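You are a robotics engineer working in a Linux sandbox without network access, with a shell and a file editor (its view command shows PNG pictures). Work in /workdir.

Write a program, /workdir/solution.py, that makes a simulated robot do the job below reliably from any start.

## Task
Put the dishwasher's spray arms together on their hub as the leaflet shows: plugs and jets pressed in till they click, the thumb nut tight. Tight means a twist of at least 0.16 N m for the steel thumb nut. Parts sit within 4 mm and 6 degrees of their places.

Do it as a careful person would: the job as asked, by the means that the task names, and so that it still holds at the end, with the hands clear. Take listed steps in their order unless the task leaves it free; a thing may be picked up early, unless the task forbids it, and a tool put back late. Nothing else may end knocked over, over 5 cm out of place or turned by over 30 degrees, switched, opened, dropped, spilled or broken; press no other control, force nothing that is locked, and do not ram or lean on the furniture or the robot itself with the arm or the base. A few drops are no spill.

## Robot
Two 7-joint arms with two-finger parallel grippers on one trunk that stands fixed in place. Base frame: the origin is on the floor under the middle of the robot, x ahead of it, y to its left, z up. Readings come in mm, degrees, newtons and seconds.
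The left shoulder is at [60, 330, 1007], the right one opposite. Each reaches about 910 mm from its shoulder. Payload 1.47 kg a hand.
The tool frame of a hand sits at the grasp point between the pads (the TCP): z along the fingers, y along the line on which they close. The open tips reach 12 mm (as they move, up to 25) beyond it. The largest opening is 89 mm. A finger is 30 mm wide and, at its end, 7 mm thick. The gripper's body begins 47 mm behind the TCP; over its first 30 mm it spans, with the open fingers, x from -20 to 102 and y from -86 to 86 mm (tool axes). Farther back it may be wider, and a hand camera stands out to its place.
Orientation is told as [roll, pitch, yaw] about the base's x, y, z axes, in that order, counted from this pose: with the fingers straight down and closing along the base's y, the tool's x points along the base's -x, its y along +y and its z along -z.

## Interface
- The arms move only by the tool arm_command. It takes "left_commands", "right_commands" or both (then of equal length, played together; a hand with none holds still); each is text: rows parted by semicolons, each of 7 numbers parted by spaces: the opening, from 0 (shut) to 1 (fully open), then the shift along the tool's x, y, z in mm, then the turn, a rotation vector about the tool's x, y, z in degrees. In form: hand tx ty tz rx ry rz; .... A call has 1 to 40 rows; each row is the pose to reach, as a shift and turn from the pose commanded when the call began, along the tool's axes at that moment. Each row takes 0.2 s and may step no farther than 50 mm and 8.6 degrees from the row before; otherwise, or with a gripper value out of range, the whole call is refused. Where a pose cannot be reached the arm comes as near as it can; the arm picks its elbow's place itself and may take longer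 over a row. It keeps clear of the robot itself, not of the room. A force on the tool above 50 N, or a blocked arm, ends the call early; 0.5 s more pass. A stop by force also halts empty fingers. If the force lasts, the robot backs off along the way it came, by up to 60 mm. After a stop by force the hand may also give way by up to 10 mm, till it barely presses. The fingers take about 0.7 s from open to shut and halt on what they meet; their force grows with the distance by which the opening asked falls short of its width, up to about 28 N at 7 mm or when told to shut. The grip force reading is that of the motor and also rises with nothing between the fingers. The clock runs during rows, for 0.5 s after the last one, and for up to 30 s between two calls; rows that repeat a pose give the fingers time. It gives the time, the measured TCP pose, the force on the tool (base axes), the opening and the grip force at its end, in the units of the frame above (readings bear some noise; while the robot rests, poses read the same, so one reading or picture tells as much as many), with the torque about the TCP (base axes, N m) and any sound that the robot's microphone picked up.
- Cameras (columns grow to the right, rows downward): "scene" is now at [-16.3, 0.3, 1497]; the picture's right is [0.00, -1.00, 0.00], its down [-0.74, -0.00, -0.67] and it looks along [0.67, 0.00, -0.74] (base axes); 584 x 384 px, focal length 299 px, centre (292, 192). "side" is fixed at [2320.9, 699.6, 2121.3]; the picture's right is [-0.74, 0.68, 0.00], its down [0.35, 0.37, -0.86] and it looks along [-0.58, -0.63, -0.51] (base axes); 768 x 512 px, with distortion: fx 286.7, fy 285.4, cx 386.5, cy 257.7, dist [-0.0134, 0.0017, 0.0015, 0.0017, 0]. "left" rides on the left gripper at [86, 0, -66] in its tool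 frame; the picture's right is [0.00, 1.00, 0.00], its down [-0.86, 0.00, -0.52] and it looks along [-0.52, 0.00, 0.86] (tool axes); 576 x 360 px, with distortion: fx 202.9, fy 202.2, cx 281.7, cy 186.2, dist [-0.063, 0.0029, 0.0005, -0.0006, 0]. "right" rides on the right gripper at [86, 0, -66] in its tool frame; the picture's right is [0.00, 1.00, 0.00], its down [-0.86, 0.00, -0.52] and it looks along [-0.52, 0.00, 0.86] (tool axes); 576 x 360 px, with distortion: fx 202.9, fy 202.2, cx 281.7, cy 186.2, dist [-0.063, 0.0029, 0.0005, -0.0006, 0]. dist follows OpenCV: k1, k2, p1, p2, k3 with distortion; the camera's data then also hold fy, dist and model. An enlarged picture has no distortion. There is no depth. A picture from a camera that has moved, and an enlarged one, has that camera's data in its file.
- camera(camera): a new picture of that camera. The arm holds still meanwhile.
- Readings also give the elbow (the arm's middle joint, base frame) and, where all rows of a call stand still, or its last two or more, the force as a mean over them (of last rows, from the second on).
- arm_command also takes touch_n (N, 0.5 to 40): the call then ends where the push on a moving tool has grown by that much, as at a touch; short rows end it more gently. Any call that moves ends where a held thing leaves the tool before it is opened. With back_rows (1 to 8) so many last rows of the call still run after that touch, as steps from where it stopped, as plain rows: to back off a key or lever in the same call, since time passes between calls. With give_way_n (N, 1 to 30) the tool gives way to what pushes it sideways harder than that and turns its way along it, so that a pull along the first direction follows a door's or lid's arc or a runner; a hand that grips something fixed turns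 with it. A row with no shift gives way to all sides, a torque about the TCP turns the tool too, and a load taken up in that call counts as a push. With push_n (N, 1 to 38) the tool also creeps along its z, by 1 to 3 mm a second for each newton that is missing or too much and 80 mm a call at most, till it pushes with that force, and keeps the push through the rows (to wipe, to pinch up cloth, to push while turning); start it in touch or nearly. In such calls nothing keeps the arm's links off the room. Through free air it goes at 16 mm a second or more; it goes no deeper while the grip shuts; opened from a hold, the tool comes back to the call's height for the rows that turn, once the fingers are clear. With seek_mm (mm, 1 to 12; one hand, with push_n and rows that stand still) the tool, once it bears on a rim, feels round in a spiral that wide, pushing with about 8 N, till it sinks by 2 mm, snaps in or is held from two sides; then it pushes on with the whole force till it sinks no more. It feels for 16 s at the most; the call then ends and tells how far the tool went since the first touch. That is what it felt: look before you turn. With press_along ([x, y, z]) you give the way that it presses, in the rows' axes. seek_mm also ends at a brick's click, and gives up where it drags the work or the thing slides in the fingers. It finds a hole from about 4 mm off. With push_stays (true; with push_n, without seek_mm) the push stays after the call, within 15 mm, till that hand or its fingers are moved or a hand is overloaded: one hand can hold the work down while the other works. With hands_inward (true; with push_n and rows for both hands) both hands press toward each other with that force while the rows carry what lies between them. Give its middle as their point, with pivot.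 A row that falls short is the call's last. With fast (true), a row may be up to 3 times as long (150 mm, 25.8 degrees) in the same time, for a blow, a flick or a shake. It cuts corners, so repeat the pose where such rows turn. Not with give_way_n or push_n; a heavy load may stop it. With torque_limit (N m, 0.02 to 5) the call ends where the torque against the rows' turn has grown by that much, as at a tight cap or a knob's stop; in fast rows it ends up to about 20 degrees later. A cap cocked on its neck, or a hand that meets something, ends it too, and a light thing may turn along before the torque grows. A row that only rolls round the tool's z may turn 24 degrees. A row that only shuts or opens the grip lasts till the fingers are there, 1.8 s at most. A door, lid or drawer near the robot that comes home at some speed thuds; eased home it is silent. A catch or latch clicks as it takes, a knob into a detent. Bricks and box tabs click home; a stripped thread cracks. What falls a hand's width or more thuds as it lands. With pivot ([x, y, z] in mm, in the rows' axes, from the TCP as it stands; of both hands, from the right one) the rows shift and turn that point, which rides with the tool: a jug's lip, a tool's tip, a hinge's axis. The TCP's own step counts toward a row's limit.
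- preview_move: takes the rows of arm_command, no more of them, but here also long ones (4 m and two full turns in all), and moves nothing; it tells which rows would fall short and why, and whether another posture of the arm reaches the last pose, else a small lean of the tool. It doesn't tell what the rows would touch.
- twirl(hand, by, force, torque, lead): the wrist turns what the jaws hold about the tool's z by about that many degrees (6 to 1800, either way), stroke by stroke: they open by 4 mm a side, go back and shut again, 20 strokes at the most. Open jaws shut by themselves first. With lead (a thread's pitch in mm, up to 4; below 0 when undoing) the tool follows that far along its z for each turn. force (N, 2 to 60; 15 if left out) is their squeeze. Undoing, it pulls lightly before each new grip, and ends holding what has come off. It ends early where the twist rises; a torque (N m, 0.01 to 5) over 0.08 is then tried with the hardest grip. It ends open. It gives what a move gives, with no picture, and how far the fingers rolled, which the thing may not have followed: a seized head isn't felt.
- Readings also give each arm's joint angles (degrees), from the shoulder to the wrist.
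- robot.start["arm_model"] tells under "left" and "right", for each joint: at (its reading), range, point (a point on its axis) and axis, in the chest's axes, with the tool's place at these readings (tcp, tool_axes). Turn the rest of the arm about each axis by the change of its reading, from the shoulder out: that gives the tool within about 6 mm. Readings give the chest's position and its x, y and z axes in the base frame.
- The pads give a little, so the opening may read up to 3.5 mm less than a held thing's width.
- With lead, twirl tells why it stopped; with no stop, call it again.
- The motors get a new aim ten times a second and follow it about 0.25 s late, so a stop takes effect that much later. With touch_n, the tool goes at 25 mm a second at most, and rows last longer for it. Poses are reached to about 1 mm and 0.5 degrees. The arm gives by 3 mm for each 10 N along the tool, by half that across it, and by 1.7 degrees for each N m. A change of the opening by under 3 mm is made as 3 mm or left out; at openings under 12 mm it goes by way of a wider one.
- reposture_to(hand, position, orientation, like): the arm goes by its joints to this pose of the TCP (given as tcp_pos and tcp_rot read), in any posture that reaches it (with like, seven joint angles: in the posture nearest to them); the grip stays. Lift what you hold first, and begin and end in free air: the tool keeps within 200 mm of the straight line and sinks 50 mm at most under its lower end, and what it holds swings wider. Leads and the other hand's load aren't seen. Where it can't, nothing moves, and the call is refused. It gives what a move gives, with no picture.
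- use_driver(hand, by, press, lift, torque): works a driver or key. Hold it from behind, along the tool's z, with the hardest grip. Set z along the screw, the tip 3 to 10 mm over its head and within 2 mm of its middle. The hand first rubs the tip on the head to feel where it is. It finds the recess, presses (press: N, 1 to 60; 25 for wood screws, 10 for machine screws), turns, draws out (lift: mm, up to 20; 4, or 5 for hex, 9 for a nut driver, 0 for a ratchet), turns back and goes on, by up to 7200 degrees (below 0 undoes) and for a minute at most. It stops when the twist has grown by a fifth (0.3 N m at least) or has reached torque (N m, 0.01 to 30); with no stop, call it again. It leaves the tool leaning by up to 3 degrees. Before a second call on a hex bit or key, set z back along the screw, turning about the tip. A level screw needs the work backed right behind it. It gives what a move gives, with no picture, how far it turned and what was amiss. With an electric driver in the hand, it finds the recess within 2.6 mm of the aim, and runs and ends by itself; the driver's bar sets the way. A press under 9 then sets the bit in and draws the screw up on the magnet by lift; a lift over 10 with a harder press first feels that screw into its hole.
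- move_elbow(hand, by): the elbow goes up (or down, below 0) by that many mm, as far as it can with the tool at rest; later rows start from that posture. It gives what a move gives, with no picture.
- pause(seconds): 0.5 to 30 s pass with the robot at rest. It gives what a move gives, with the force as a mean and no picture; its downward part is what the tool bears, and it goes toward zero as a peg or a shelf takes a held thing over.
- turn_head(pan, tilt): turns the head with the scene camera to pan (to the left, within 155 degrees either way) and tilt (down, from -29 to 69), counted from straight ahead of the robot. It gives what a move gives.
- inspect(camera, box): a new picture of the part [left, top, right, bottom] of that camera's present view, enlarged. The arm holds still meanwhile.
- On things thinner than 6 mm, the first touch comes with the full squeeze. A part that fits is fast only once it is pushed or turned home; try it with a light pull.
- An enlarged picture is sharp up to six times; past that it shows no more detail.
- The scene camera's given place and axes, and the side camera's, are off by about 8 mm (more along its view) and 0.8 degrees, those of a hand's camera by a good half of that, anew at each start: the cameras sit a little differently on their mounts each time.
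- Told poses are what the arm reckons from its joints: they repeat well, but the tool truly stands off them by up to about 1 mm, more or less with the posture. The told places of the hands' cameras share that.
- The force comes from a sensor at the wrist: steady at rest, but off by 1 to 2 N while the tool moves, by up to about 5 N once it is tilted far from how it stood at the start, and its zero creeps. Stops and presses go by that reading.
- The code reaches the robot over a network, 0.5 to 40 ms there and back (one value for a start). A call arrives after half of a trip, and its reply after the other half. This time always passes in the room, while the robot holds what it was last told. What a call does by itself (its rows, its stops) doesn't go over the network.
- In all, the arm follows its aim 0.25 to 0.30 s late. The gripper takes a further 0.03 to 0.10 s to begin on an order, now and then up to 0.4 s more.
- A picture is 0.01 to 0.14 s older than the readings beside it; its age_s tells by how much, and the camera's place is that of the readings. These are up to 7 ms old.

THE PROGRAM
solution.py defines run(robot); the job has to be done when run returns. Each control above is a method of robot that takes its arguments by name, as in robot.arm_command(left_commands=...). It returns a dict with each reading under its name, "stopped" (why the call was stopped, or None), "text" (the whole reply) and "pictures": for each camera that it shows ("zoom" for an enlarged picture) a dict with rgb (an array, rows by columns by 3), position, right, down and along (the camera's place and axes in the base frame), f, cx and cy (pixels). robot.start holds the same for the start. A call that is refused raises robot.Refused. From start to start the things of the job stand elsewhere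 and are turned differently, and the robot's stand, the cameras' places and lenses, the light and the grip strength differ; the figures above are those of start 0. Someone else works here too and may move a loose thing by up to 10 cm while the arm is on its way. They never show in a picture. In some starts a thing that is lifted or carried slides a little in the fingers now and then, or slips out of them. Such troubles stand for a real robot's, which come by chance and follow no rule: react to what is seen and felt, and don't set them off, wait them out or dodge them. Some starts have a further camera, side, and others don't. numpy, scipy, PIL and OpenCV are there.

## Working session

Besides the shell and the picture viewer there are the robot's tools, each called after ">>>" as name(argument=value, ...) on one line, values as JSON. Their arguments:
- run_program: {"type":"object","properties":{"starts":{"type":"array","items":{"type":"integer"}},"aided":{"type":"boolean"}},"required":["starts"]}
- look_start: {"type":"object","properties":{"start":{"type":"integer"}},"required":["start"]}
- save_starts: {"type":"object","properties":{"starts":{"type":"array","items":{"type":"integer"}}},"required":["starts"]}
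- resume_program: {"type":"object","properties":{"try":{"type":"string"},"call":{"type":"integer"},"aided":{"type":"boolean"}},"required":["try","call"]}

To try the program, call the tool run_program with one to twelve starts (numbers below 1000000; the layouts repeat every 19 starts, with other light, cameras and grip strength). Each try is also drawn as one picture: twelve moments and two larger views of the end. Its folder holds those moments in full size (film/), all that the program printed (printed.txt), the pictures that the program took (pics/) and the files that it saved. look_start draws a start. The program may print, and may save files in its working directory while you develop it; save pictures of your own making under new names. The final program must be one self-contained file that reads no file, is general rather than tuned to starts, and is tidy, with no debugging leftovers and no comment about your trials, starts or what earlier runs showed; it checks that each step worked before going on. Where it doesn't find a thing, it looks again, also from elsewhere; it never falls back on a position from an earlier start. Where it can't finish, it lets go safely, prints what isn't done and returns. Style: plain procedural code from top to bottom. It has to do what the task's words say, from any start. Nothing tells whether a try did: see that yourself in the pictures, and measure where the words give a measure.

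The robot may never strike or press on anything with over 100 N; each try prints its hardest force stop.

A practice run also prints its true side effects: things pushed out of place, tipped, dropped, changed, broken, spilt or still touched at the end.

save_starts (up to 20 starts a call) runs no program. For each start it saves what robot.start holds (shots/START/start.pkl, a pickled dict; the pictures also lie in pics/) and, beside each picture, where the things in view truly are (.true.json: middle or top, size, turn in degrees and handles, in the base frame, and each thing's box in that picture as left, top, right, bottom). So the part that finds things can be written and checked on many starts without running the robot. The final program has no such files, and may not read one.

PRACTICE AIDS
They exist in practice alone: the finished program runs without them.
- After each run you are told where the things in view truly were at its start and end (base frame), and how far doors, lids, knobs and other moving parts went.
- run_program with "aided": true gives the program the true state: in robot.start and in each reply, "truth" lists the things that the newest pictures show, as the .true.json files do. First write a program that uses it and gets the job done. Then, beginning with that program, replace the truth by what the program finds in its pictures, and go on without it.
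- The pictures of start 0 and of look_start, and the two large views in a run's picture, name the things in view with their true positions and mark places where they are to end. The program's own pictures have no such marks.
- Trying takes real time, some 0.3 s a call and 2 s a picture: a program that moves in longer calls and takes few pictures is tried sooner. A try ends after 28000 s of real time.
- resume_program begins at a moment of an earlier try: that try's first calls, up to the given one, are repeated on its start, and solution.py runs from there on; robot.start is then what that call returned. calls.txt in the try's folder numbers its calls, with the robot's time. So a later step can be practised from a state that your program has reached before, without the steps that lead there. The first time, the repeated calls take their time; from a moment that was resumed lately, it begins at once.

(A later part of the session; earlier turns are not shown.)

```bash
cd /workdir; wc -l src/*.py; cat src/00_head.py src/05_shapes.py src/10_geometry.py src/20_fit.py
```

```text
    6 src/00_head.py
   42 src/05_shapes.py
   52 src/10_geometry.py
  210 src/20_fit.py
  135 src/30_motion.py
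  270 src/40_see.py
  420 src/50_steps.py
 1135 total
import cv2
import numpy as np
from scipy.optimize import least_squares
from scipy.spatial.transform import Rotation

X, Y, Z = np.eye(3)


def drum(low, high, radius, at=0.0):
    """An upright cylinder (foot, axis, length, radius); with no height, just a circle."""
    return at * X + low * Z, Z, high - low, radius


def tube(start, end, radius, height):
    return start * X + height * Z, X, end - start, radius


# The parts' shapes in mm. Each goes into its seat along its -z, with its origin in front.
SOCKETS = (170, -170, 80, -80)
JET = [drum(0, 9, 4), drum(9, 20, 8), drum(25, 25, 5), drum(25, 25, 1.5)]
SHAPES = {
    'hub': [drum(1, 7.5, 85), drum(11, 11, 30), drum(20, 35, 21.8), drum(35, 120, 8), drum(122.5, 122.5, 7),
            drum(122.5, 128, 4), drum(129, 129, 2.9)],
    'ring': [drum(0, 12, 19.8), drum(12, 12, 8.5)],
    'thick arm': [drum(0, 38, 23.7), drum(38, 38, 8.7), tube(-205, 205, 15.2, 19),
                  tube(-205, -205, 11.8, 19), tube(205, 205, 11.8, 19)],
    'thin arm': [drum(0, 36, 17.7), drum(36, 36, 8.7), tube(-202, 202, 6, 18)]
                + [part for at in SOCKETS for part in (drum(20, 29.5, 8.2, at), drum(29.5, 29.5, 4.9, at))],
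    'plug': [drum(0, 0, 10), drum(2, 11, 11.4), drum(11, 27, 16.8), drum(29, 29, 15)],
    'blue jet': JET,
    'yellow jet': JET,
    'nut': [drum(0, 15.5, 16.8), drum(17, 17, 15.7)],
}
HEIGHT = {'ring': 12, 'thick arm': 38, 'thin arm': 36, 'plug': 29, 'blue jet': 25, 'yellow jet': 25, 'nut': 17}
WIDTH = {'ring': 40, 'thick arm': 48, 'thin arm': 36, 'plug': 34, 'blue jet': 16, 'yellow jet': 16, 'nut': 34}
SEAT = {'ring': 35, 'thick arm': 47, 'thin arm': 85, 'nut': 122}  # undersides above the table, once mounted
GRIP_HEIGHT = {'ring': 2.5, 'thick arm': 18, 'thin arm': 16, 'blue jet': 11.5, 'yellow jet': 11.5, 'nut': 4.5}
STUD_TOP, TRAY_FLOOR, TUBE_HEIGHT, TUBE_END, PLUG_STUB, SOCKET_TOP, JET_STEM = 129, 4, 19, 205, 11, 29.5, 9
PITCH = 1.25

SHOULDER = {'left': np.array([60.0, 330.0, 1007.0]), 'right': np.array([60.0, -330.0, 1007.0])}
SIDE = {'left': 1, 'right': -1}

state = {}


class Trouble(Exception):
    """A step didn't work out; it may be tried again."""


# ---------------------------------------------------------------- geometry

def turn(axis, degrees):
    return Rotation.from_rotvec(np.multiply(axis, degrees), degrees=True).as_matrix()


def rotvec(R):
    return Rotation.from_matrix(R).as_rotvec(degrees=True)


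def heading(degrees):
    return turn(Z, degrees) @ X


def bearing(vector):
    return np.degrees(np.arctan2(vector[1], vector[0]))


def wrap(degrees, period=360):
    return (degrees + period / 2) % period - period / 2


def level(vector):
    return np.array([vector[0], vector[1], 0.0])


def leaning(toward, lean):
    """Tool axes: fingers down, leaning toward a bearing, the camera on the upper side."""
    return turn(Z, toward) @ turn(Y, -lean) @ np.diag([1.0, -1.0, -1.0])


def tip_length(width):
    """How far the fingertips reach beyond the TCP at this opening."""
    return np.sqrt(55 ** 2 - (width / 2 - 8.9) ** 2) - 30.0


def lowest_corner(R, width):
    """The lowest corner of the pads, from the TCP."""
    return R @ np.array([-15.0 if R[2, 0] > 0 else 15.0, 0.0, tip_length(width)])


def radial(hand, point):
    return bearing(point - SHOULDER[hand])


def slack(hand, p, R):
    """How many mm of reach the arm has to spare at this pose."""
    wrist = p - 247 * R[:, 2] - SHOULDER[hand]
    along = wrist @ R[:, 2]
    return 645 - np.hypot(along, np.linalg.norm(wrist - along * R[:, 2]) - 76)


# ---------------------------------------------------------------- fitting shapes to pictures

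def placed(shape, p, R):
    """A shape's drums, moved by p and R."""
    return [(p + R @ foot, R @ axis, length, radius) for foot, axis, length, radius in shape]


def hidden(points, eye, drums):
    """Which points have one of the drums between them and the eye."""
    result = np.zeros(len(points), bool)
    sight = eye - points
    for foot, axis, length, radius in drums:
        if length < 1:
            continue
        height, climb = (points - foot) @ axis, sight @ axis + 1e-9
        off, drift = points - foot - np.outer(height, axis), sight - np.outer(climb, axis)
        a, b = (drift * drift).sum(1) + 1e-9, (off * drift).sum(1)
        root = np.sqrt(np.maximum(b * b - a * ((off * off).sum(1) - (radius - 0.25) ** 2), 0))
        ends = np.sort([(0.25 - height) / climb, (length - 0.25 - height) / climb], axis=0)
        enter = np.maximum(np.maximum((-b - root) / a, ends[0]), 0)
        result |= enter < np.minimum(np.minimum((root - b) / a, ends[1]), 1)
    return result


def outline(drums, eye, screens, spacing):
    """Points and tangents of the rims and flanks of the drums that the eye can see."""
    points, tangents = [], []
    for foot, axis, length, radius in drums:
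        across = np.cross(axis, eye - foot) + 1e-9
        across /= np.linalg.norm(across)
        facing = np.cross(across, axis)
        count = int(np.clip(2 * np.pi * radius / spacing, 12, 80))
        angles = (np.arange(count)[:, None] + 0.5) * 2 * np.pi / count
        for height in {0, length}:
            points.append(foot + height * axis + radius * (np.cos(angles) * facing + np.sin(angles) * across))
            tangents.append(np.cos(angles) * across - np.sin(angles) * facing)
        near = radius / ((eye - foot) @ facing + 1e-9)
        if length > 4 and near < 0.9:
            count = int(np.clip(length / spacing / 2, 2, 100))
            heights = (np.arange(count)[:, None] + 0.5) * length / count
            for side in (-across, across):
                points.append(foot + heights * axis + radius * (near * facing + np.sqrt(1 - near * near) * side))
                tangents.append(np.tile(axis, (count, 1)))
    points, tangents = np.vstack(points), np.vstack(tangents)
    seen = ~hidden(points, eye, list(drums) + list(screens))
    return points[seen], tangents[seen]


def project(view, points):
    d = (points - view['eye']) @ view['axes'].T
    return view['centre'] + view['f'] * d[..., :2] / np.maximum(d[..., 2:], 1.0)


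def in_picture(view, points):
    pixels = project(view, points)
    return ((pixels > 0) & (pixels < view['free'].shape[::-1])).all(-1)


def sight_point(view, pixel, z):
    """Where the line of sight through a pixel meets the height z."""
    ray = np.append((pixel - view['centre']) / view['f'], 1.0) @ view['axes']
    return view['eye'] + ray * (z - view['eye'][2]) / min(ray[2], -0.01)


def pixel_size(view, point):
    return max((point - view['eye']) @ view['axes'][2], 30.0) / view['f']


def normals_in(view, points, tangents):
    along = project(view, points + 0.1 * tangents) - project(view, points)
    return along[:, ::-1] * [1, -1] / (np.linalg.norm(along, axis=1, keepdims=True) + 1e-9)


def sample(image, pixels):
    """The image's values at these pixels; zero outside it."""
    flat = (pixels.reshape(-1, pixels.shape[-2], 2) - 0.5).astype(np.float32)
    return cv2.remap(image, flat, None, cv2.INTER_LINEAR).reshape(pixels.shape[:-1] + image.shape[2:])


def edge_field(view, blur):
    """Per pixel: the strength (0 to 1) of the edge there, as a vector at twice its normal's angle."""
    blur = max(0.7, round(blur * 2) / 2)
    if blur not in view['fields']:
        image = cv2.GaussianBlur(view['tone'], (0, 0), blur)
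        gx, gy = (cv2.Sobel(image, -1, dx, 1 - dx, scale=0.125) for dx in (1, 0))
        xx, xy, yy = (gx * gx).sum(2), (gx * gy).sum(2), (gy * gy).sum(2)
        floor = 4 * np.median(xx + yy) + (0.012 / blur) ** 2
        view['fields'][blur] = np.dstack([xx - yy, 2 * xy]) / (xx + yy + floor)[..., None]
    return view['fields'][blur]


def sweep(view, shape, p, R, reach, step, screens=(), plane=(X, Y)):
    """Slides a shape's outline over a grid round p. Gives the places and how well each lies on edges."""
    points, tangents = outline(placed(shape, p, R), view['eye'], screens, 3 * step)
    ticks = np.arange(-(reach // step), reach // step + 1) * step
    shifts = ticks[:, None, None] * plane[0] + ticks[None, :, None] * plane[1]
    inside = in_picture(view, points)
    if inside.sum() < 4:
        return p + shifts, np.zeros(shifts.shape[:2])
    points, tangents = points[inside], tangents[inside]
    n = normals_in(view, points, tangents)
    doubled = np.column_stack([n[:, 0] ** 2 - n[:, 1] ** 2, 2 * n[:, 0] * n[:, 1]])
    pixels = project(view, points + shifts[:, :, None])
    free = sample(view['free'], pixels)
    match = (sample(edge_field(view, 0.6 * step / pixel_size(view, p)), pixels) * doubled).sum(-1) * free
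    return p + shifts, match.sum(-1) / np.maximum(free.sum(-1), 0.6 * len(points))


def best_of(view, shape, poses, reach, step, screens=(), plane=(X, Y)):
    """The best (score, p, R) of the sweeps round several poses."""
    best = (-1.0,) + tuple(poses[0])
    for p, R in poses:
        places, scores = sweep(view, shape, p, R, reach, step, screens, plane)
        if scores.max() > best[0]:
            best = scores.max(), places.reshape(-1, 3)[scores.argmax()], R
    return best


def find_edges(view, points, tangents, span):
    """Per outline point: its pixel, its normal, the way to the nearest clear edge, and that edge's strength."""
    pixels, normals = project(view, points), normals_in(view, points, tangents)
    ticks = np.arange(-np.ceil(2 * span) - 3, np.ceil(2 * span) + 4) / 2
    probes = pixels[:, None] + normals[:, None] * ticks[:, None]
    sideways = normals[:, None, ::-1] * [1.5, -1.5]
    profile = sum(sample(view['smooth'], probes + k * sideways) for k in (-1, 0, 1)) / 3
    slope = np.linalg.norm(profile[:, 4:] - profile[:, :-4], axis=2) / 2
    ticks = ticks[2:-2]
    middle = slope[:, 1:-1]
    peaks = (middle >= slope[:, :-2]) & (middle > slope[:, 2:])
    pick = (peaks * middle * np.exp(-1.2 * (ticks[1:-1] / span) ** 2)).argmax(1)
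    row = np.arange(len(points))
    before, top, after = slope[row, pick], middle[row, pick], slope[row, pick + 2]
    way = ticks[pick + 1] + 0.25 * np.clip((after - before) / (2 * top - before - after + 1e-9), -1, 1)
    strength = peaks[row, pick] * top ** 2 / (top ** 2 + view['grain'] ** 2)
    return pixels, normals, way, strength


def fit(view, shape, p, R, freedom, screens=(), frame=np.eye(3), span=2.5):
    """Pulls a shape onto the picture's edges. Gives (quality, p, R).

    freedom tells how far it may plausibly shift along (mm) and turn about (degrees) the frame's axes;
    quality is the share of its outline that ends up on an edge."""
    freedom, total, quality = np.array(freedom, float), np.zeros(6), 0.0
    size = pixel_size(view, p)
    for reach in (span, span, 0.7 * span, 0.45 * span, 0.8, 0.8, 0.6, 0.6):
        points, tangents = outline(placed(shape, p, R), view['eye'], screens, 7 * size)
        count = in_picture(view, points).sum()
        free = sample(view['free'], project(view, points)) > 0.9 if count else []
        if np.sum(free) < 12:
            return 0.0, p, R
        points, tangents = points[free], tangents[free]
        reach = max(reach / size, 2.0)
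        pixels, normals, way, strength = find_edges(view, points, tangents, reach)
        motions = list(frame.T) + [np.cross(axis, points - p) * np.pi / 180 for axis in frame.T]
        slopes = np.column_stack([((project(view, points + 0.1 * m) - pixels) * normals).sum(1) * 10
                                  for m in motions]) * freedom
        change = np.zeros(6)
        for _ in range(4):
            weight = strength / (1 + ((way - slopes @ change) / (0.4 * reach)) ** 2) ** 2 * (size / 0.6) ** 2
            change = np.linalg.solve(slopes.T @ (slopes * weight[:, None]) + np.eye(6),
                                     slopes.T @ (weight * way) - total)
        total += change
        p, R = p + frame @ (change * freedom)[:3], turn(frame @ (change * freedom)[3:], 1) @ R
        close = np.exp(-((way - slopes @ change) / max(0.5 / size, 1.0)) ** 2)
        quality = (strength * close).sum() / max(len(points), 0.5 * count)
    return quality, p, R


def make_view(picture, correction):
    """Readies a picture for fitting, with the camera's place corrected."""
    axes = np.array([picture['right'], picture['down'], picture['along']], float)
    tone = np.sqrt(np.asarray(picture['rgb'], np.float32) / 255 + 0.01)
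    smooth = cv2.GaussianBlur(tone, (0, 0), 1.0)
    return {'eye': np.array(picture['position'], float) + correction[:3] @ axes,
            'axes': turn(correction[3:], 1).T @ axes, 'f': picture['f'],
            'centre': np.array([picture['cx'], picture['cy']]), 'rgb': picture['rgb'], 'tone': tone,
            'smooth': smooth, 'fields': {}, 'free': np.ones(tone.shape[:2], np.float32),
            'grain': 0.003 + 1.2 * np.median(np.linalg.norm(smooth[2:] - smooth[:-2], axis=2))}


def block_out(view, points):
    """Marks the hull of these points as a part of the picture that shows nothing of the table."""
    cv2.fillConvexPoly(view['free'], cv2.convexHull(project(view, points).astype(np.int32)), 0.0)


def block_hand(view, p, R, width):
    tip = tip_length(width)
    boxes = [(-20, 25, -90, 90, -80, -47)]
    for side in (-1, 1):
        for x, inner, outer, front in ((15.5, -0.5, 8, 0.5), (15.5, 4, 14, -14), (15, 2, 40, -36)):
            boxes.append((-x, x, side * (width / 2 + inner), side * (width / 2 + outer), -50, tip + front))
    for box in boxes:
        corners = np.array([[x, y, z] for x in box[0:2] for y in box[2:4] for z in box[4:6]], float)
        block_out(view, p + corners @ R.T)


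def solve_mount(sightings):
    """From one point's fits in many views: the camera's shift and turn on its mount, the point, the misfit."""
    def misses(unknown):
        result = []
        for eye, axes, point in sightings:
            told = axes @ (point - eye)
            miss = turn(unknown[3:6], 1) @ told + unknown[:3] - axes @ (unknown[6:] - eye)
            ray = told / np.linalg.norm(told)
            result.append((miss - 0.8 * ray * (miss @ ray)) / 0.4)
        return np.concatenate(result + [unknown[:3] / 4, unknown[3:6] / 0.45])
    best = least_squares(misses, np.append(np.zeros(6), sightings[0][2]), loss='soft_l1', f_scale=2.0)
    return best.x[:6], best.x[6:], 0.4 * np.abs(best.fun[:-6]).max()
```

```bash
cd /workdir; cat src/30_motion.py src/40_see.py
```

```text
# ---------------------------------------------------------------- moving

def call(control, **arguments):
    """Works one of the robot's controls, keeps its readings and counts the clicks heard."""
    reply = getattr(state['robot'], control)(**arguments)
    state['readings'].update(reply)
    for line in reply['text'].lower().splitlines():
        if line.startswith('heard'):
            state['clicks'] += line.count('snap') + line.count('click')
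    return reply


def reading(hand, name):
    return np.array(state['readings'][f'{hand}_{name}'], float)


def pose(hand):
    R = Rotation.from_euler('xyz', reading(hand, 'tcp_rot'), degrees=True).as_matrix()
    return reading(hand, 'tcp_pos'), R @ np.diag([-1.0, 1.0, -1.0])


def position(hand):
    return reading(hand, 'tcp_pos')


def rows(hand, poses):
    p0, R0 = pose(hand)
    opening = min(state['opening'][hand] / 88.8, 1.0)
    return '; '.join(' '.join(f'{v:.3f}' for v in (opening, *(p - p0) @ R0, *rotvec(R0.T @ R))) for p, R in poses)


def line(hand, p, R, step, hold):
    """Evenly spaced poses from where the hand is to p and R."""
    p0, R0 = pose(hand)
    swing = np.zeros(3) if R is None else rotvec(R @ R0.T)
    count = int(np.clip(np.ceil(max(np.linalg.norm(p - p0) / step, np.linalg.norm(swing) / 7)), 1, 40 - hold))
    return [(p0 + (p - p0) * k / count, turn(swing, k / count) @ R0) for k in [*range(1, count + 1)] + [count] * hold]


def follow(hand, poses, **options):
    """Runs the hand through the poses. Tells whether it was stopped on the way."""
    reply = call('arm_command', **{hand + '_commands': rows(hand, poses)}, **options)
    check_held(hand)
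    return bool(reply['stopped'])


def check_held(hand):
    held = state['held'][hand]
    if held and reading(hand, 'gripper_width') < 0.6 * WIDTH[held['name']]:
        state['held'][hand] = None
        raise Trouble(f"the {held['name']} slipped out of the fingers")


def move(hand, p, R=None, step=30, hold=1, **options):
    return follow(hand, line(hand, p, R, step, hold), **options)


def shift(hand, by, **options):
    return move(hand, position(hand) + by, **options)


def set_fingers(hand, opening):
    state['opening'][hand] = opening
    if opening:
        state['held'][hand] = None
    follow(hand, [pose(hand)])
    return reading(hand, 'gripper_width')


def reposture(hand, p, R):
    """Goes to a pose by the joints, in the posture with the elbow up and the wrist unwound."""
    angles = Rotation.from_matrix(R @ np.diag([-1.0, 1.0, -1.0])).as_euler('xyz', degrees=True)
    call('reposture_to', hand=hand, position=p.tolist(), orientation=angles.tolist(), like=[4, -15, 0, 135, 0, 45, 4])
    check_held(hand)


def arrive(hand, p, R, step=30):
    """A straight move that has to get there."""
    move(hand, p, R, step)
    if np.linalg.norm(position(hand) - p) > 3:
        move(hand, p, R, step)
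    if np.linalg.norm(position(hand) - p) > 6 or np.linalg.norm(rotvec(R @ pose(hand)[1].T)) > 4:
        raise Trouble(f'the {hand} hand did not get to where it was sent')


def rise(hand):
    """Lifts the hand to a height at which it and its load clear all that is on the table."""
    lack = state['table'][hand] + 190 - position(hand)[2]
    if lack > 8:
        shift(hand, lack * Z, step=20, hold=0)


def travel(hand, p, R, opening=None):
    """Goes to a pose by way of the clear height."""
    above = p + max(state['table'][hand] + 190 - p[2], 0) * Z
    if np.linalg.norm(level(p - position(hand))) > 40 or np.linalg.norm(rotvec(R @ pose(hand)[1].T)) > 25:
        rise(hand)
        joints = reading(hand, 'joint angles')
        if abs(joints[2]) > 75 or abs(joints[4]) > 110 or np.linalg.norm(rotvec(R @ pose(hand)[1].T)) > 120:
            park(hand)
        state['opening'][hand] = opening or state['opening'][hand]
        move(hand, above, R, hold=0)
        if np.linalg.norm(position(hand) - above) > 25 or np.linalg.norm(rotvec(R @ pose(hand)[1].T)) > 8:
            reposture(hand, above, R)
    state['opening'][hand] = opening or state['opening'][hand]
    arrive(hand, p, R)


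def park(hand):
    """Takes the hand out of the way, to its own side."""
    p, R = np.array([470.0, 430.0 * SIDE[hand], 980.0]), leaning(10 * SIDE[hand], 15)
    if np.linalg.norm(position(hand) - p) > 20 or np.linalg.norm(rotvec(R @ pose(hand)[1].T)) > 10:
        rise(hand)
        if np.linalg.norm(rotvec(R @ pose(hand)[1].T)) < 150:
            move(hand, p, R, hold=0)
        joints = reading(hand, 'joint angles')
        if np.linalg.norm(position(hand) - p) > 20 or np.abs(joints[[2, 4, 6]]).max() > 60:
            reposture(hand, p, R)


def creep(hand, p, R, direction, stations):
    """Comes up to a pose along a direction, mending the sideways error at each station short of it."""
    for short in stations:
        arrive(hand, p - short * direction, R, step=15)


def unload(hand, free_force):
    """Gives way to the force on the hand till it is about gone, so that nothing springs when the fingers open."""
    for _ in range(8):
        load = reading(hand, 'ft_force') - free_force
        if np.linalg.norm(load) < 3:
            return
        shift(hand, 0.55 * load, step=5)


# ---------------------------------------------------------------- seeing

def note_lens(hand):
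    """Keeps the hand camera's lens and its place on the tool."""
    picture = state['robot'].start['pictures'].get(hand) or call('camera', camera=hand)['pictures'][hand]
    p, R = pose(hand)
    state['lens'][hand] = {
        'eye': (np.array(picture['position']) - p) @ R,
        'axes': np.array([picture['right'], picture['down'], picture['along']]) @ R,
        'f': picture['f'], 'centre': np.array([picture['cx'], picture['cy']]),
        'k1': picture.get('dist', [0.0])[0], 'size': np.array(picture['rgb'].shape[1::-1])}


def look(hand, at=None, half=None, into_hand=False):
    """An undistorted picture from the hand's camera: all of it, or some mm (half) round a point."""
    lens, (p, R) = state['lens'][hand], pose(hand)
    middle = extent = lens['size'] / 2
    if at is not None:
        d = lens['axes'] @ ((at - p) @ R - lens['eye'])
        flat = np.clip(d[:2] / max(d[2], 30.0), -1.6, 1.6)
        extent = extent * np.clip(half * lens['f'] / max(d[2], 30.0) / extent[1], 1 / 6, 1)
        middle = np.clip(lens['centre'] + lens['f'] * flat * (1 + lens['k1'] * flat @ flat),
                         extent, lens['size'] - extent)
    box = [int(round(v)) for v in (*(middle - extent), *(middle + extent))]
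    view = make_view(call('inspect', camera=hand, box=box)['pictures']['zoom'], state['correction'][hand])
    if not into_hand:
        block_hand(view, p, R, float(reading(hand, 'gripper_width')))
        held = state['held'][hand]
        for part in placed(SHAPES[held['name']], p + R @ held['p'], R @ held['R']) if held else []:
            foot, axis, length, radius = part
            points = outline([(foot - 1.5 * axis, axis, length + 3, radius + 1.5)], view['eye'], (), 4)[0]
            block_out(view, points[(points - view['eye']) @ view['axes'][2] > 10])
    return view


def lookouts(hand):
    """Takes the hand to one place after another from which its camera overlooks the table."""
    for x, y, z, toward in ((570, 200, 1010, 0), (640, 30, 1000, -20), (620, 380, 1000, 0), (700, 200, 980, -10)):
        travel(hand, np.array([x, y * SIDE[hand], z], float), leaning(toward * SIDE[hand], 33),
               None if state['held'][hand] else 88.8)
        yield look(hand)


def colour_mask(view, kind):
    """Where the picture shows the green of the trays, the colour of a jet or the black of a plug."""
    r, g, b = cv2.split(cv2.GaussianBlur(np.asarray(view['rgb'], np.float32), (0, 0), 1.0) + 4)
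    if kind == 'tray':
        return (g > 1.25 * r) & (g > 1.1 * b)
    if kind == 'blue jet':
        return (b > 1.6 * r) & (b > 1.25 * g)
    if kind == 'yellow jet':
        return (g > 1.55 * b) & (r > 0.95 * g) & (r < 1.9 * g)
    bright = np.maximum(np.maximum(r, g), b)
    return bright < 0.62 * cv2.medianBlur(np.minimum(bright, 255).astype(np.uint8), 61)


def on_table(point):
    return 420 < point[0] < 915 and abs(point[1]) < 600


def candidates(view, name, table):
    """Places in a wide picture where the middle of a part may be, the likeliest first."""
    found = []
    if name == 'plug' or 'jet' in name:
        mask = (colour_mask(view, name) & (view['free'] > 0)).astype(np.uint8)
        if name == 'plug':
            mask = cv2.morphologyEx(cv2.morphologyEx(mask, cv2.MORPH_CLOSE, np.ones((5, 5))),
                                    cv2.MORPH_OPEN, np.ones((6, 6)))
        _, _, stats, centres = cv2.connectedComponentsWithStats(mask)
        for area, centre in zip(stats[1:, cv2.CC_STAT_AREA], centres[1:]):
            point = sight_point(view, centre + 0.5, table + 17)
            ratio = area * pixel_size(view, point) ** 2 / (0.85 * WIDTH[name] * HEIGHT[name])
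            if 0.15 < ratio < 4:
                found.append((-abs(np.log(ratio)), point))
    else:
        shape = SHAPES[name] if name == 'hub' else SHAPES[name][:2]
        foot = table + (0 if name == 'hub' else TRAY_FLOOR)
        for x in range(480, 900, 120):
            for y in range(-540, 600, 120):
                places, scores = sweep(view, shape, np.array([x, y, foot]), np.eye(3), 62.5, 2.5)
                peaks = (scores > 0.12) & (scores == cv2.dilate(scores, np.ones((11, 11))))
                found += zip(scores[peaks], places[peaks] + HEIGHT.get(name, 0) / 2 * Z)
    chosen = []
    for _, point in sorted(found, key=lambda item: -item[0]):
        if on_table(point) and all(np.linalg.norm(point - other) > 20 for other in chosen):
            chosen.append(point)
    return chosen


def floor_under(view, point, table):
    """The height of what a part stands on: a tray's floor where green lies round it, else the table."""
    around = np.array([point + 30 * heading(a) for a in range(0, 360, 10)])
    around[:, 2] = table
    pixels = project(view, around)
    green = sample(colour_mask(view, 'tray').astype(np.float32) * view['free'], pixels).sum()
    return table + TRAY_FLOOR * (green > 0.3 * sample(view['free'], pixels).sum())


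def resting_poses(name, middle, floor):
    """The ways in which a part can rest at a place: a list of poses for each."""
    half = HEIGHT[name] / 2
    ways = [(0, half + (2 if 'jet' in name else 0), [0])]
    if name == 'plug' or 'jet' in name:
        ways += [(90, WIDTH[name] / 2, range(0, 360, 15)), (180, half, [0])]
    for tilt, height, yaws in ways:
        turns = [turn(Z, yaw) @ turn(Y, tilt) for yaw in yaws]
        yield [(level(middle) + (floor + height) * Z - half * R[:, 2], R) for R in turns]


def colour_share(view, name, p, R):
    """How much of what should be the part has its colour."""
    points = np.array([p + R @ [0, 0, h * HEIGHT[name]] for h in (0.5, 0.6, 0.7)])
    spread = np.array([a * view['axes'][0] + b * view['axes'][1] for a in (-1, 0, 1) for b in (-1, 0, 1)])
    pixels = project(view, (points[:, None] + 0.22 * WIDTH[name] * spread).reshape(-1, 3))
    return sample(colour_mask(view, name).astype(np.float32), pixels).mean()


def best_yaw(view, shape, p, yaws, screens=()):
    return best_of(view, shape, [(p, turn(Z, yaw)) for yaw in yaws], 0, 2.5, screens)[2]


def examine(hand, name, middle, reach):
    """Takes a close look for a loose part round a place. Gives (quality, p, R)."""
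    shape, arm = SHAPES[name], 'arm' in name
    view = look(hand, middle, WIDTH[name] * 0.7 + reach + 8)
    floor = floor_under(view, middle, state['table'][hand])
    results = []
    for poses in resting_poses(name, middle, floor):
        _, p, R = best_of(view, shape[:2] if arm else shape, poses, reach, 1.0 if 'jet' in name else 1.5)
        results.append(fit(view, shape[:2] if arm else shape, p, R,
                           [3, 3, state['doubt'][hand], 0, 0, 8 * (len(poses) > 1)]))
    quality, p, R = max(results, key=lambda result: result[0])
    if 'jet' in name and colour_share(view, name, p, R) < 0.4:
        return 0.0, p, R
    if arm and quality > 0.4:
        view = look(hand, p + TUBE_HEIGHT * Z, 200)
        R = best_yaw(view, shape, p, np.arange(-180, 0, 1.0))
        whole, _, R = fit(view, shape, p, R, [1.5, 1.5, 1, 0, 0, 2])
        quality = min(quality, 2 * whole)
    return quality, p, R


def middle_of(name, p, R):
    return p + HEIGHT[name] / 2 * R[:, 2]


def search(hand, name):
    """Looks the table over, from several places if need be, for a loose part. Gives its pose."""
    for view in lookouts(hand):
        best = (0.0,)
        for guess in candidates(view, name, state['table'][hand])[:4]:
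            best = max(best, examine(hand, name, guess, 14), key=lambda result: result[0])
            if best[0] > 0.6:
                break
        if best[0] > 0.42:
            return best[1:]
    raise Trouble(f'no {name} was found')


def find_table(hand, name):
    """A first measure of the table's height, from how large a part of known size looks."""
    for view in lookouts(hand):
        best = (0.0,)
        for guess in candidates(view, name, state['table'][hand])[:3]:
            close, ray = look(hand, guess, 60), (guess - view['eye']) / (guess[2] - view['eye'][2])
            poses = [(guess + ray * up - HEIGHT[name] / 2 * Z, np.eye(3)) for up in range(-60, 61, 6)]
            _, p, R = best_of(close, SHAPES[name][:2], poses, 12, 1.5)
            best = max(best, fit(close, SHAPES[name][:2], p, R, [4, 4, 8, 0, 0, 0]), key=lambda result: result[0])
        if best[0] > 0.5:
            return best[1]
    raise Trouble(f'no {name} was found')


def calibrate(hand, name):
    """Views one part from several sides, to learn how the camera really sits and how high the table is."""
    state['correction'][hand] = np.zeros(6)
    p = find_table(hand, name)
    top, lens, sightings = HEIGHT[name] * Z, state['lens'][hand], []
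    circles = [drum(0, 0, part[3]) for part in SHAPES[name][:2]]
    point, toward = p + top, radial(hand, p)
    for yaw, lean, roll, distance in ((0, 22, 0, 280), (0, 12, 35, 210), (0, -14, 0, 210), (0, 12, -35, 210),
                                      (-60, 15, 0, 200), (0, 22, 0, 200), (60, 15, 0, 200)):
        R = turn(Z, toward + yaw) @ turn(X, roll) @ leaning(0, lean)
        move(hand, point - R @ (distance * lens['axes'][2] + lens['eye']), R, hold=2)
        view = look(hand, point, 42)
        ray = view['axes'][2]
        _, found, _ = best_of(view, circles, [(point + ray * d, np.eye(3)) for d in (-10, 0, 10)], 18, 1.5)
        quality, found, _ = fit(view, circles, found, np.eye(3), [6, 6, 8, 0, 0, 0])
        if quality > 0.5:
            sightings.append((view['eye'], view['axes'], found))
    if len(sightings) < 6:
        raise Trouble(f'the {name} was lost from sight')
    correction, point, misfit = solve_mount(sightings)
    if misfit > 1.5:
        raise Trouble(f'the views of the {name} do not agree')
    state['correction'][hand], state['doubt'][hand] = correction, 1.0
    state['table'][hand] = point[2] - HEIGHT[name] - TRAY_FLOOR
    state['calibrated'].add(hand)


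def mounted(hand, skip=()):
    """The drums of the hub and of all that is on it, about the hub's foot."""
    drums = list(SHAPES['hub'])
    for name in state['mounted']:
        if name not in skip:
            drums += placed(SHAPES[name], SEAT[name] * Z, turn(Z, state['yaw'].get(name, 0)))
    return drums


def hub_at(hand):
    return level(state['hub']) + state['table'][hand] * Z


def see_hub(hand, near=None, reach=30):
    """Measures where the hub stands and how its arms are turned. Tells whether it was seen."""
    p = hub_at(hand) if near is None else near
    core = list(SHAPES['hub'])
    for name in state['mounted']:
        core += placed(SHAPES[name][:2], SEAT[name] * Z, np.eye(3))
    view = look(hand, p + 70 * Z, 125 + reach)
    _, p, _ = best_of(view, core, [(p, np.eye(3))], reach, 2.0)
    quality, p, _ = fit(view, core, p, np.eye(3), [3, 3, 1, 0, 0, 0])
    if quality < 0.3:
        return False
    top = [part for part in core if part[0][2] + part[2] > 80]
    quality, p, _ = fit(look(hand, p + 120 * Z, 35), top, p, np.eye(3), [1.5, 1.5, 0.7, 0, 0, 0], span=1.5)
    if quality < 0.3:
        return False
    state['hub'] = p
    return True


def see_arms(hand):
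    """Measures how the arms on the hub are turned."""
    hub = hub_at(hand)
    view = look(hand, hub + 90 * Z, 220)
    screens = placed(SHAPES['hub'], hub, np.eye(3))
    for name in ('thin arm', 'thick arm'):
        if name in state['mounted']:
            p, known = hub + SEAT[name] * Z, state['yaw'][name]
            R = best_yaw(view, SHAPES[name], p, known + np.arange(-90, 90, 1.0), screens)
            _, _, R = fit(view, SHAPES[name], p, R, [1, 1, 1, 0, 0, 1.5], screens)
            state['yaw'][name] = wrap(bearing(R[:, 0]) + 60, 180) - 60
            screens = screens + placed(SHAPES[name], p, R)


def search_hub(hand):
    """Looks the table over for the hub. Gives the wide picture in which it was found."""
    for view in lookouts(hand):
        for guess in candidates(view, 'hub', state['table'][hand])[:3]:
            if see_hub(hand, guess, 10):
                return view
    raise Trouble('the hub was not found')


def see_held(hand):
    """Measures how the part sits in the fingers."""
    held, (p, R) = state['held'][hand], pose(hand)
    name = held['name']
    shape, middle = SHAPES[name], p + R @ middle_of(name, held['p'], held['R'])
    view = look(hand, middle, WIDTH[name] * 0.7 + 18, into_hand=True)
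    across = np.cross(R[:, 1], middle - view['eye'])
    plane = across / np.linalg.norm(across), 0.15 * R[:, 1]
    _, q, Q = best_of(view, shape, [(p + R @ held['p'], R @ held['R'])], 12, 1.0, plane=plane)
    quality, q, Q = fit(view, shape, q, Q, [2, 1, 2, 0, 2, 0], frame=R, span=1.5)
    if quality < 0.25:
        raise Trouble(f'the {name} could not be made out in the fingers')
    held['p'], held['R'] = (q - p) @ R, R.T @ Q
```

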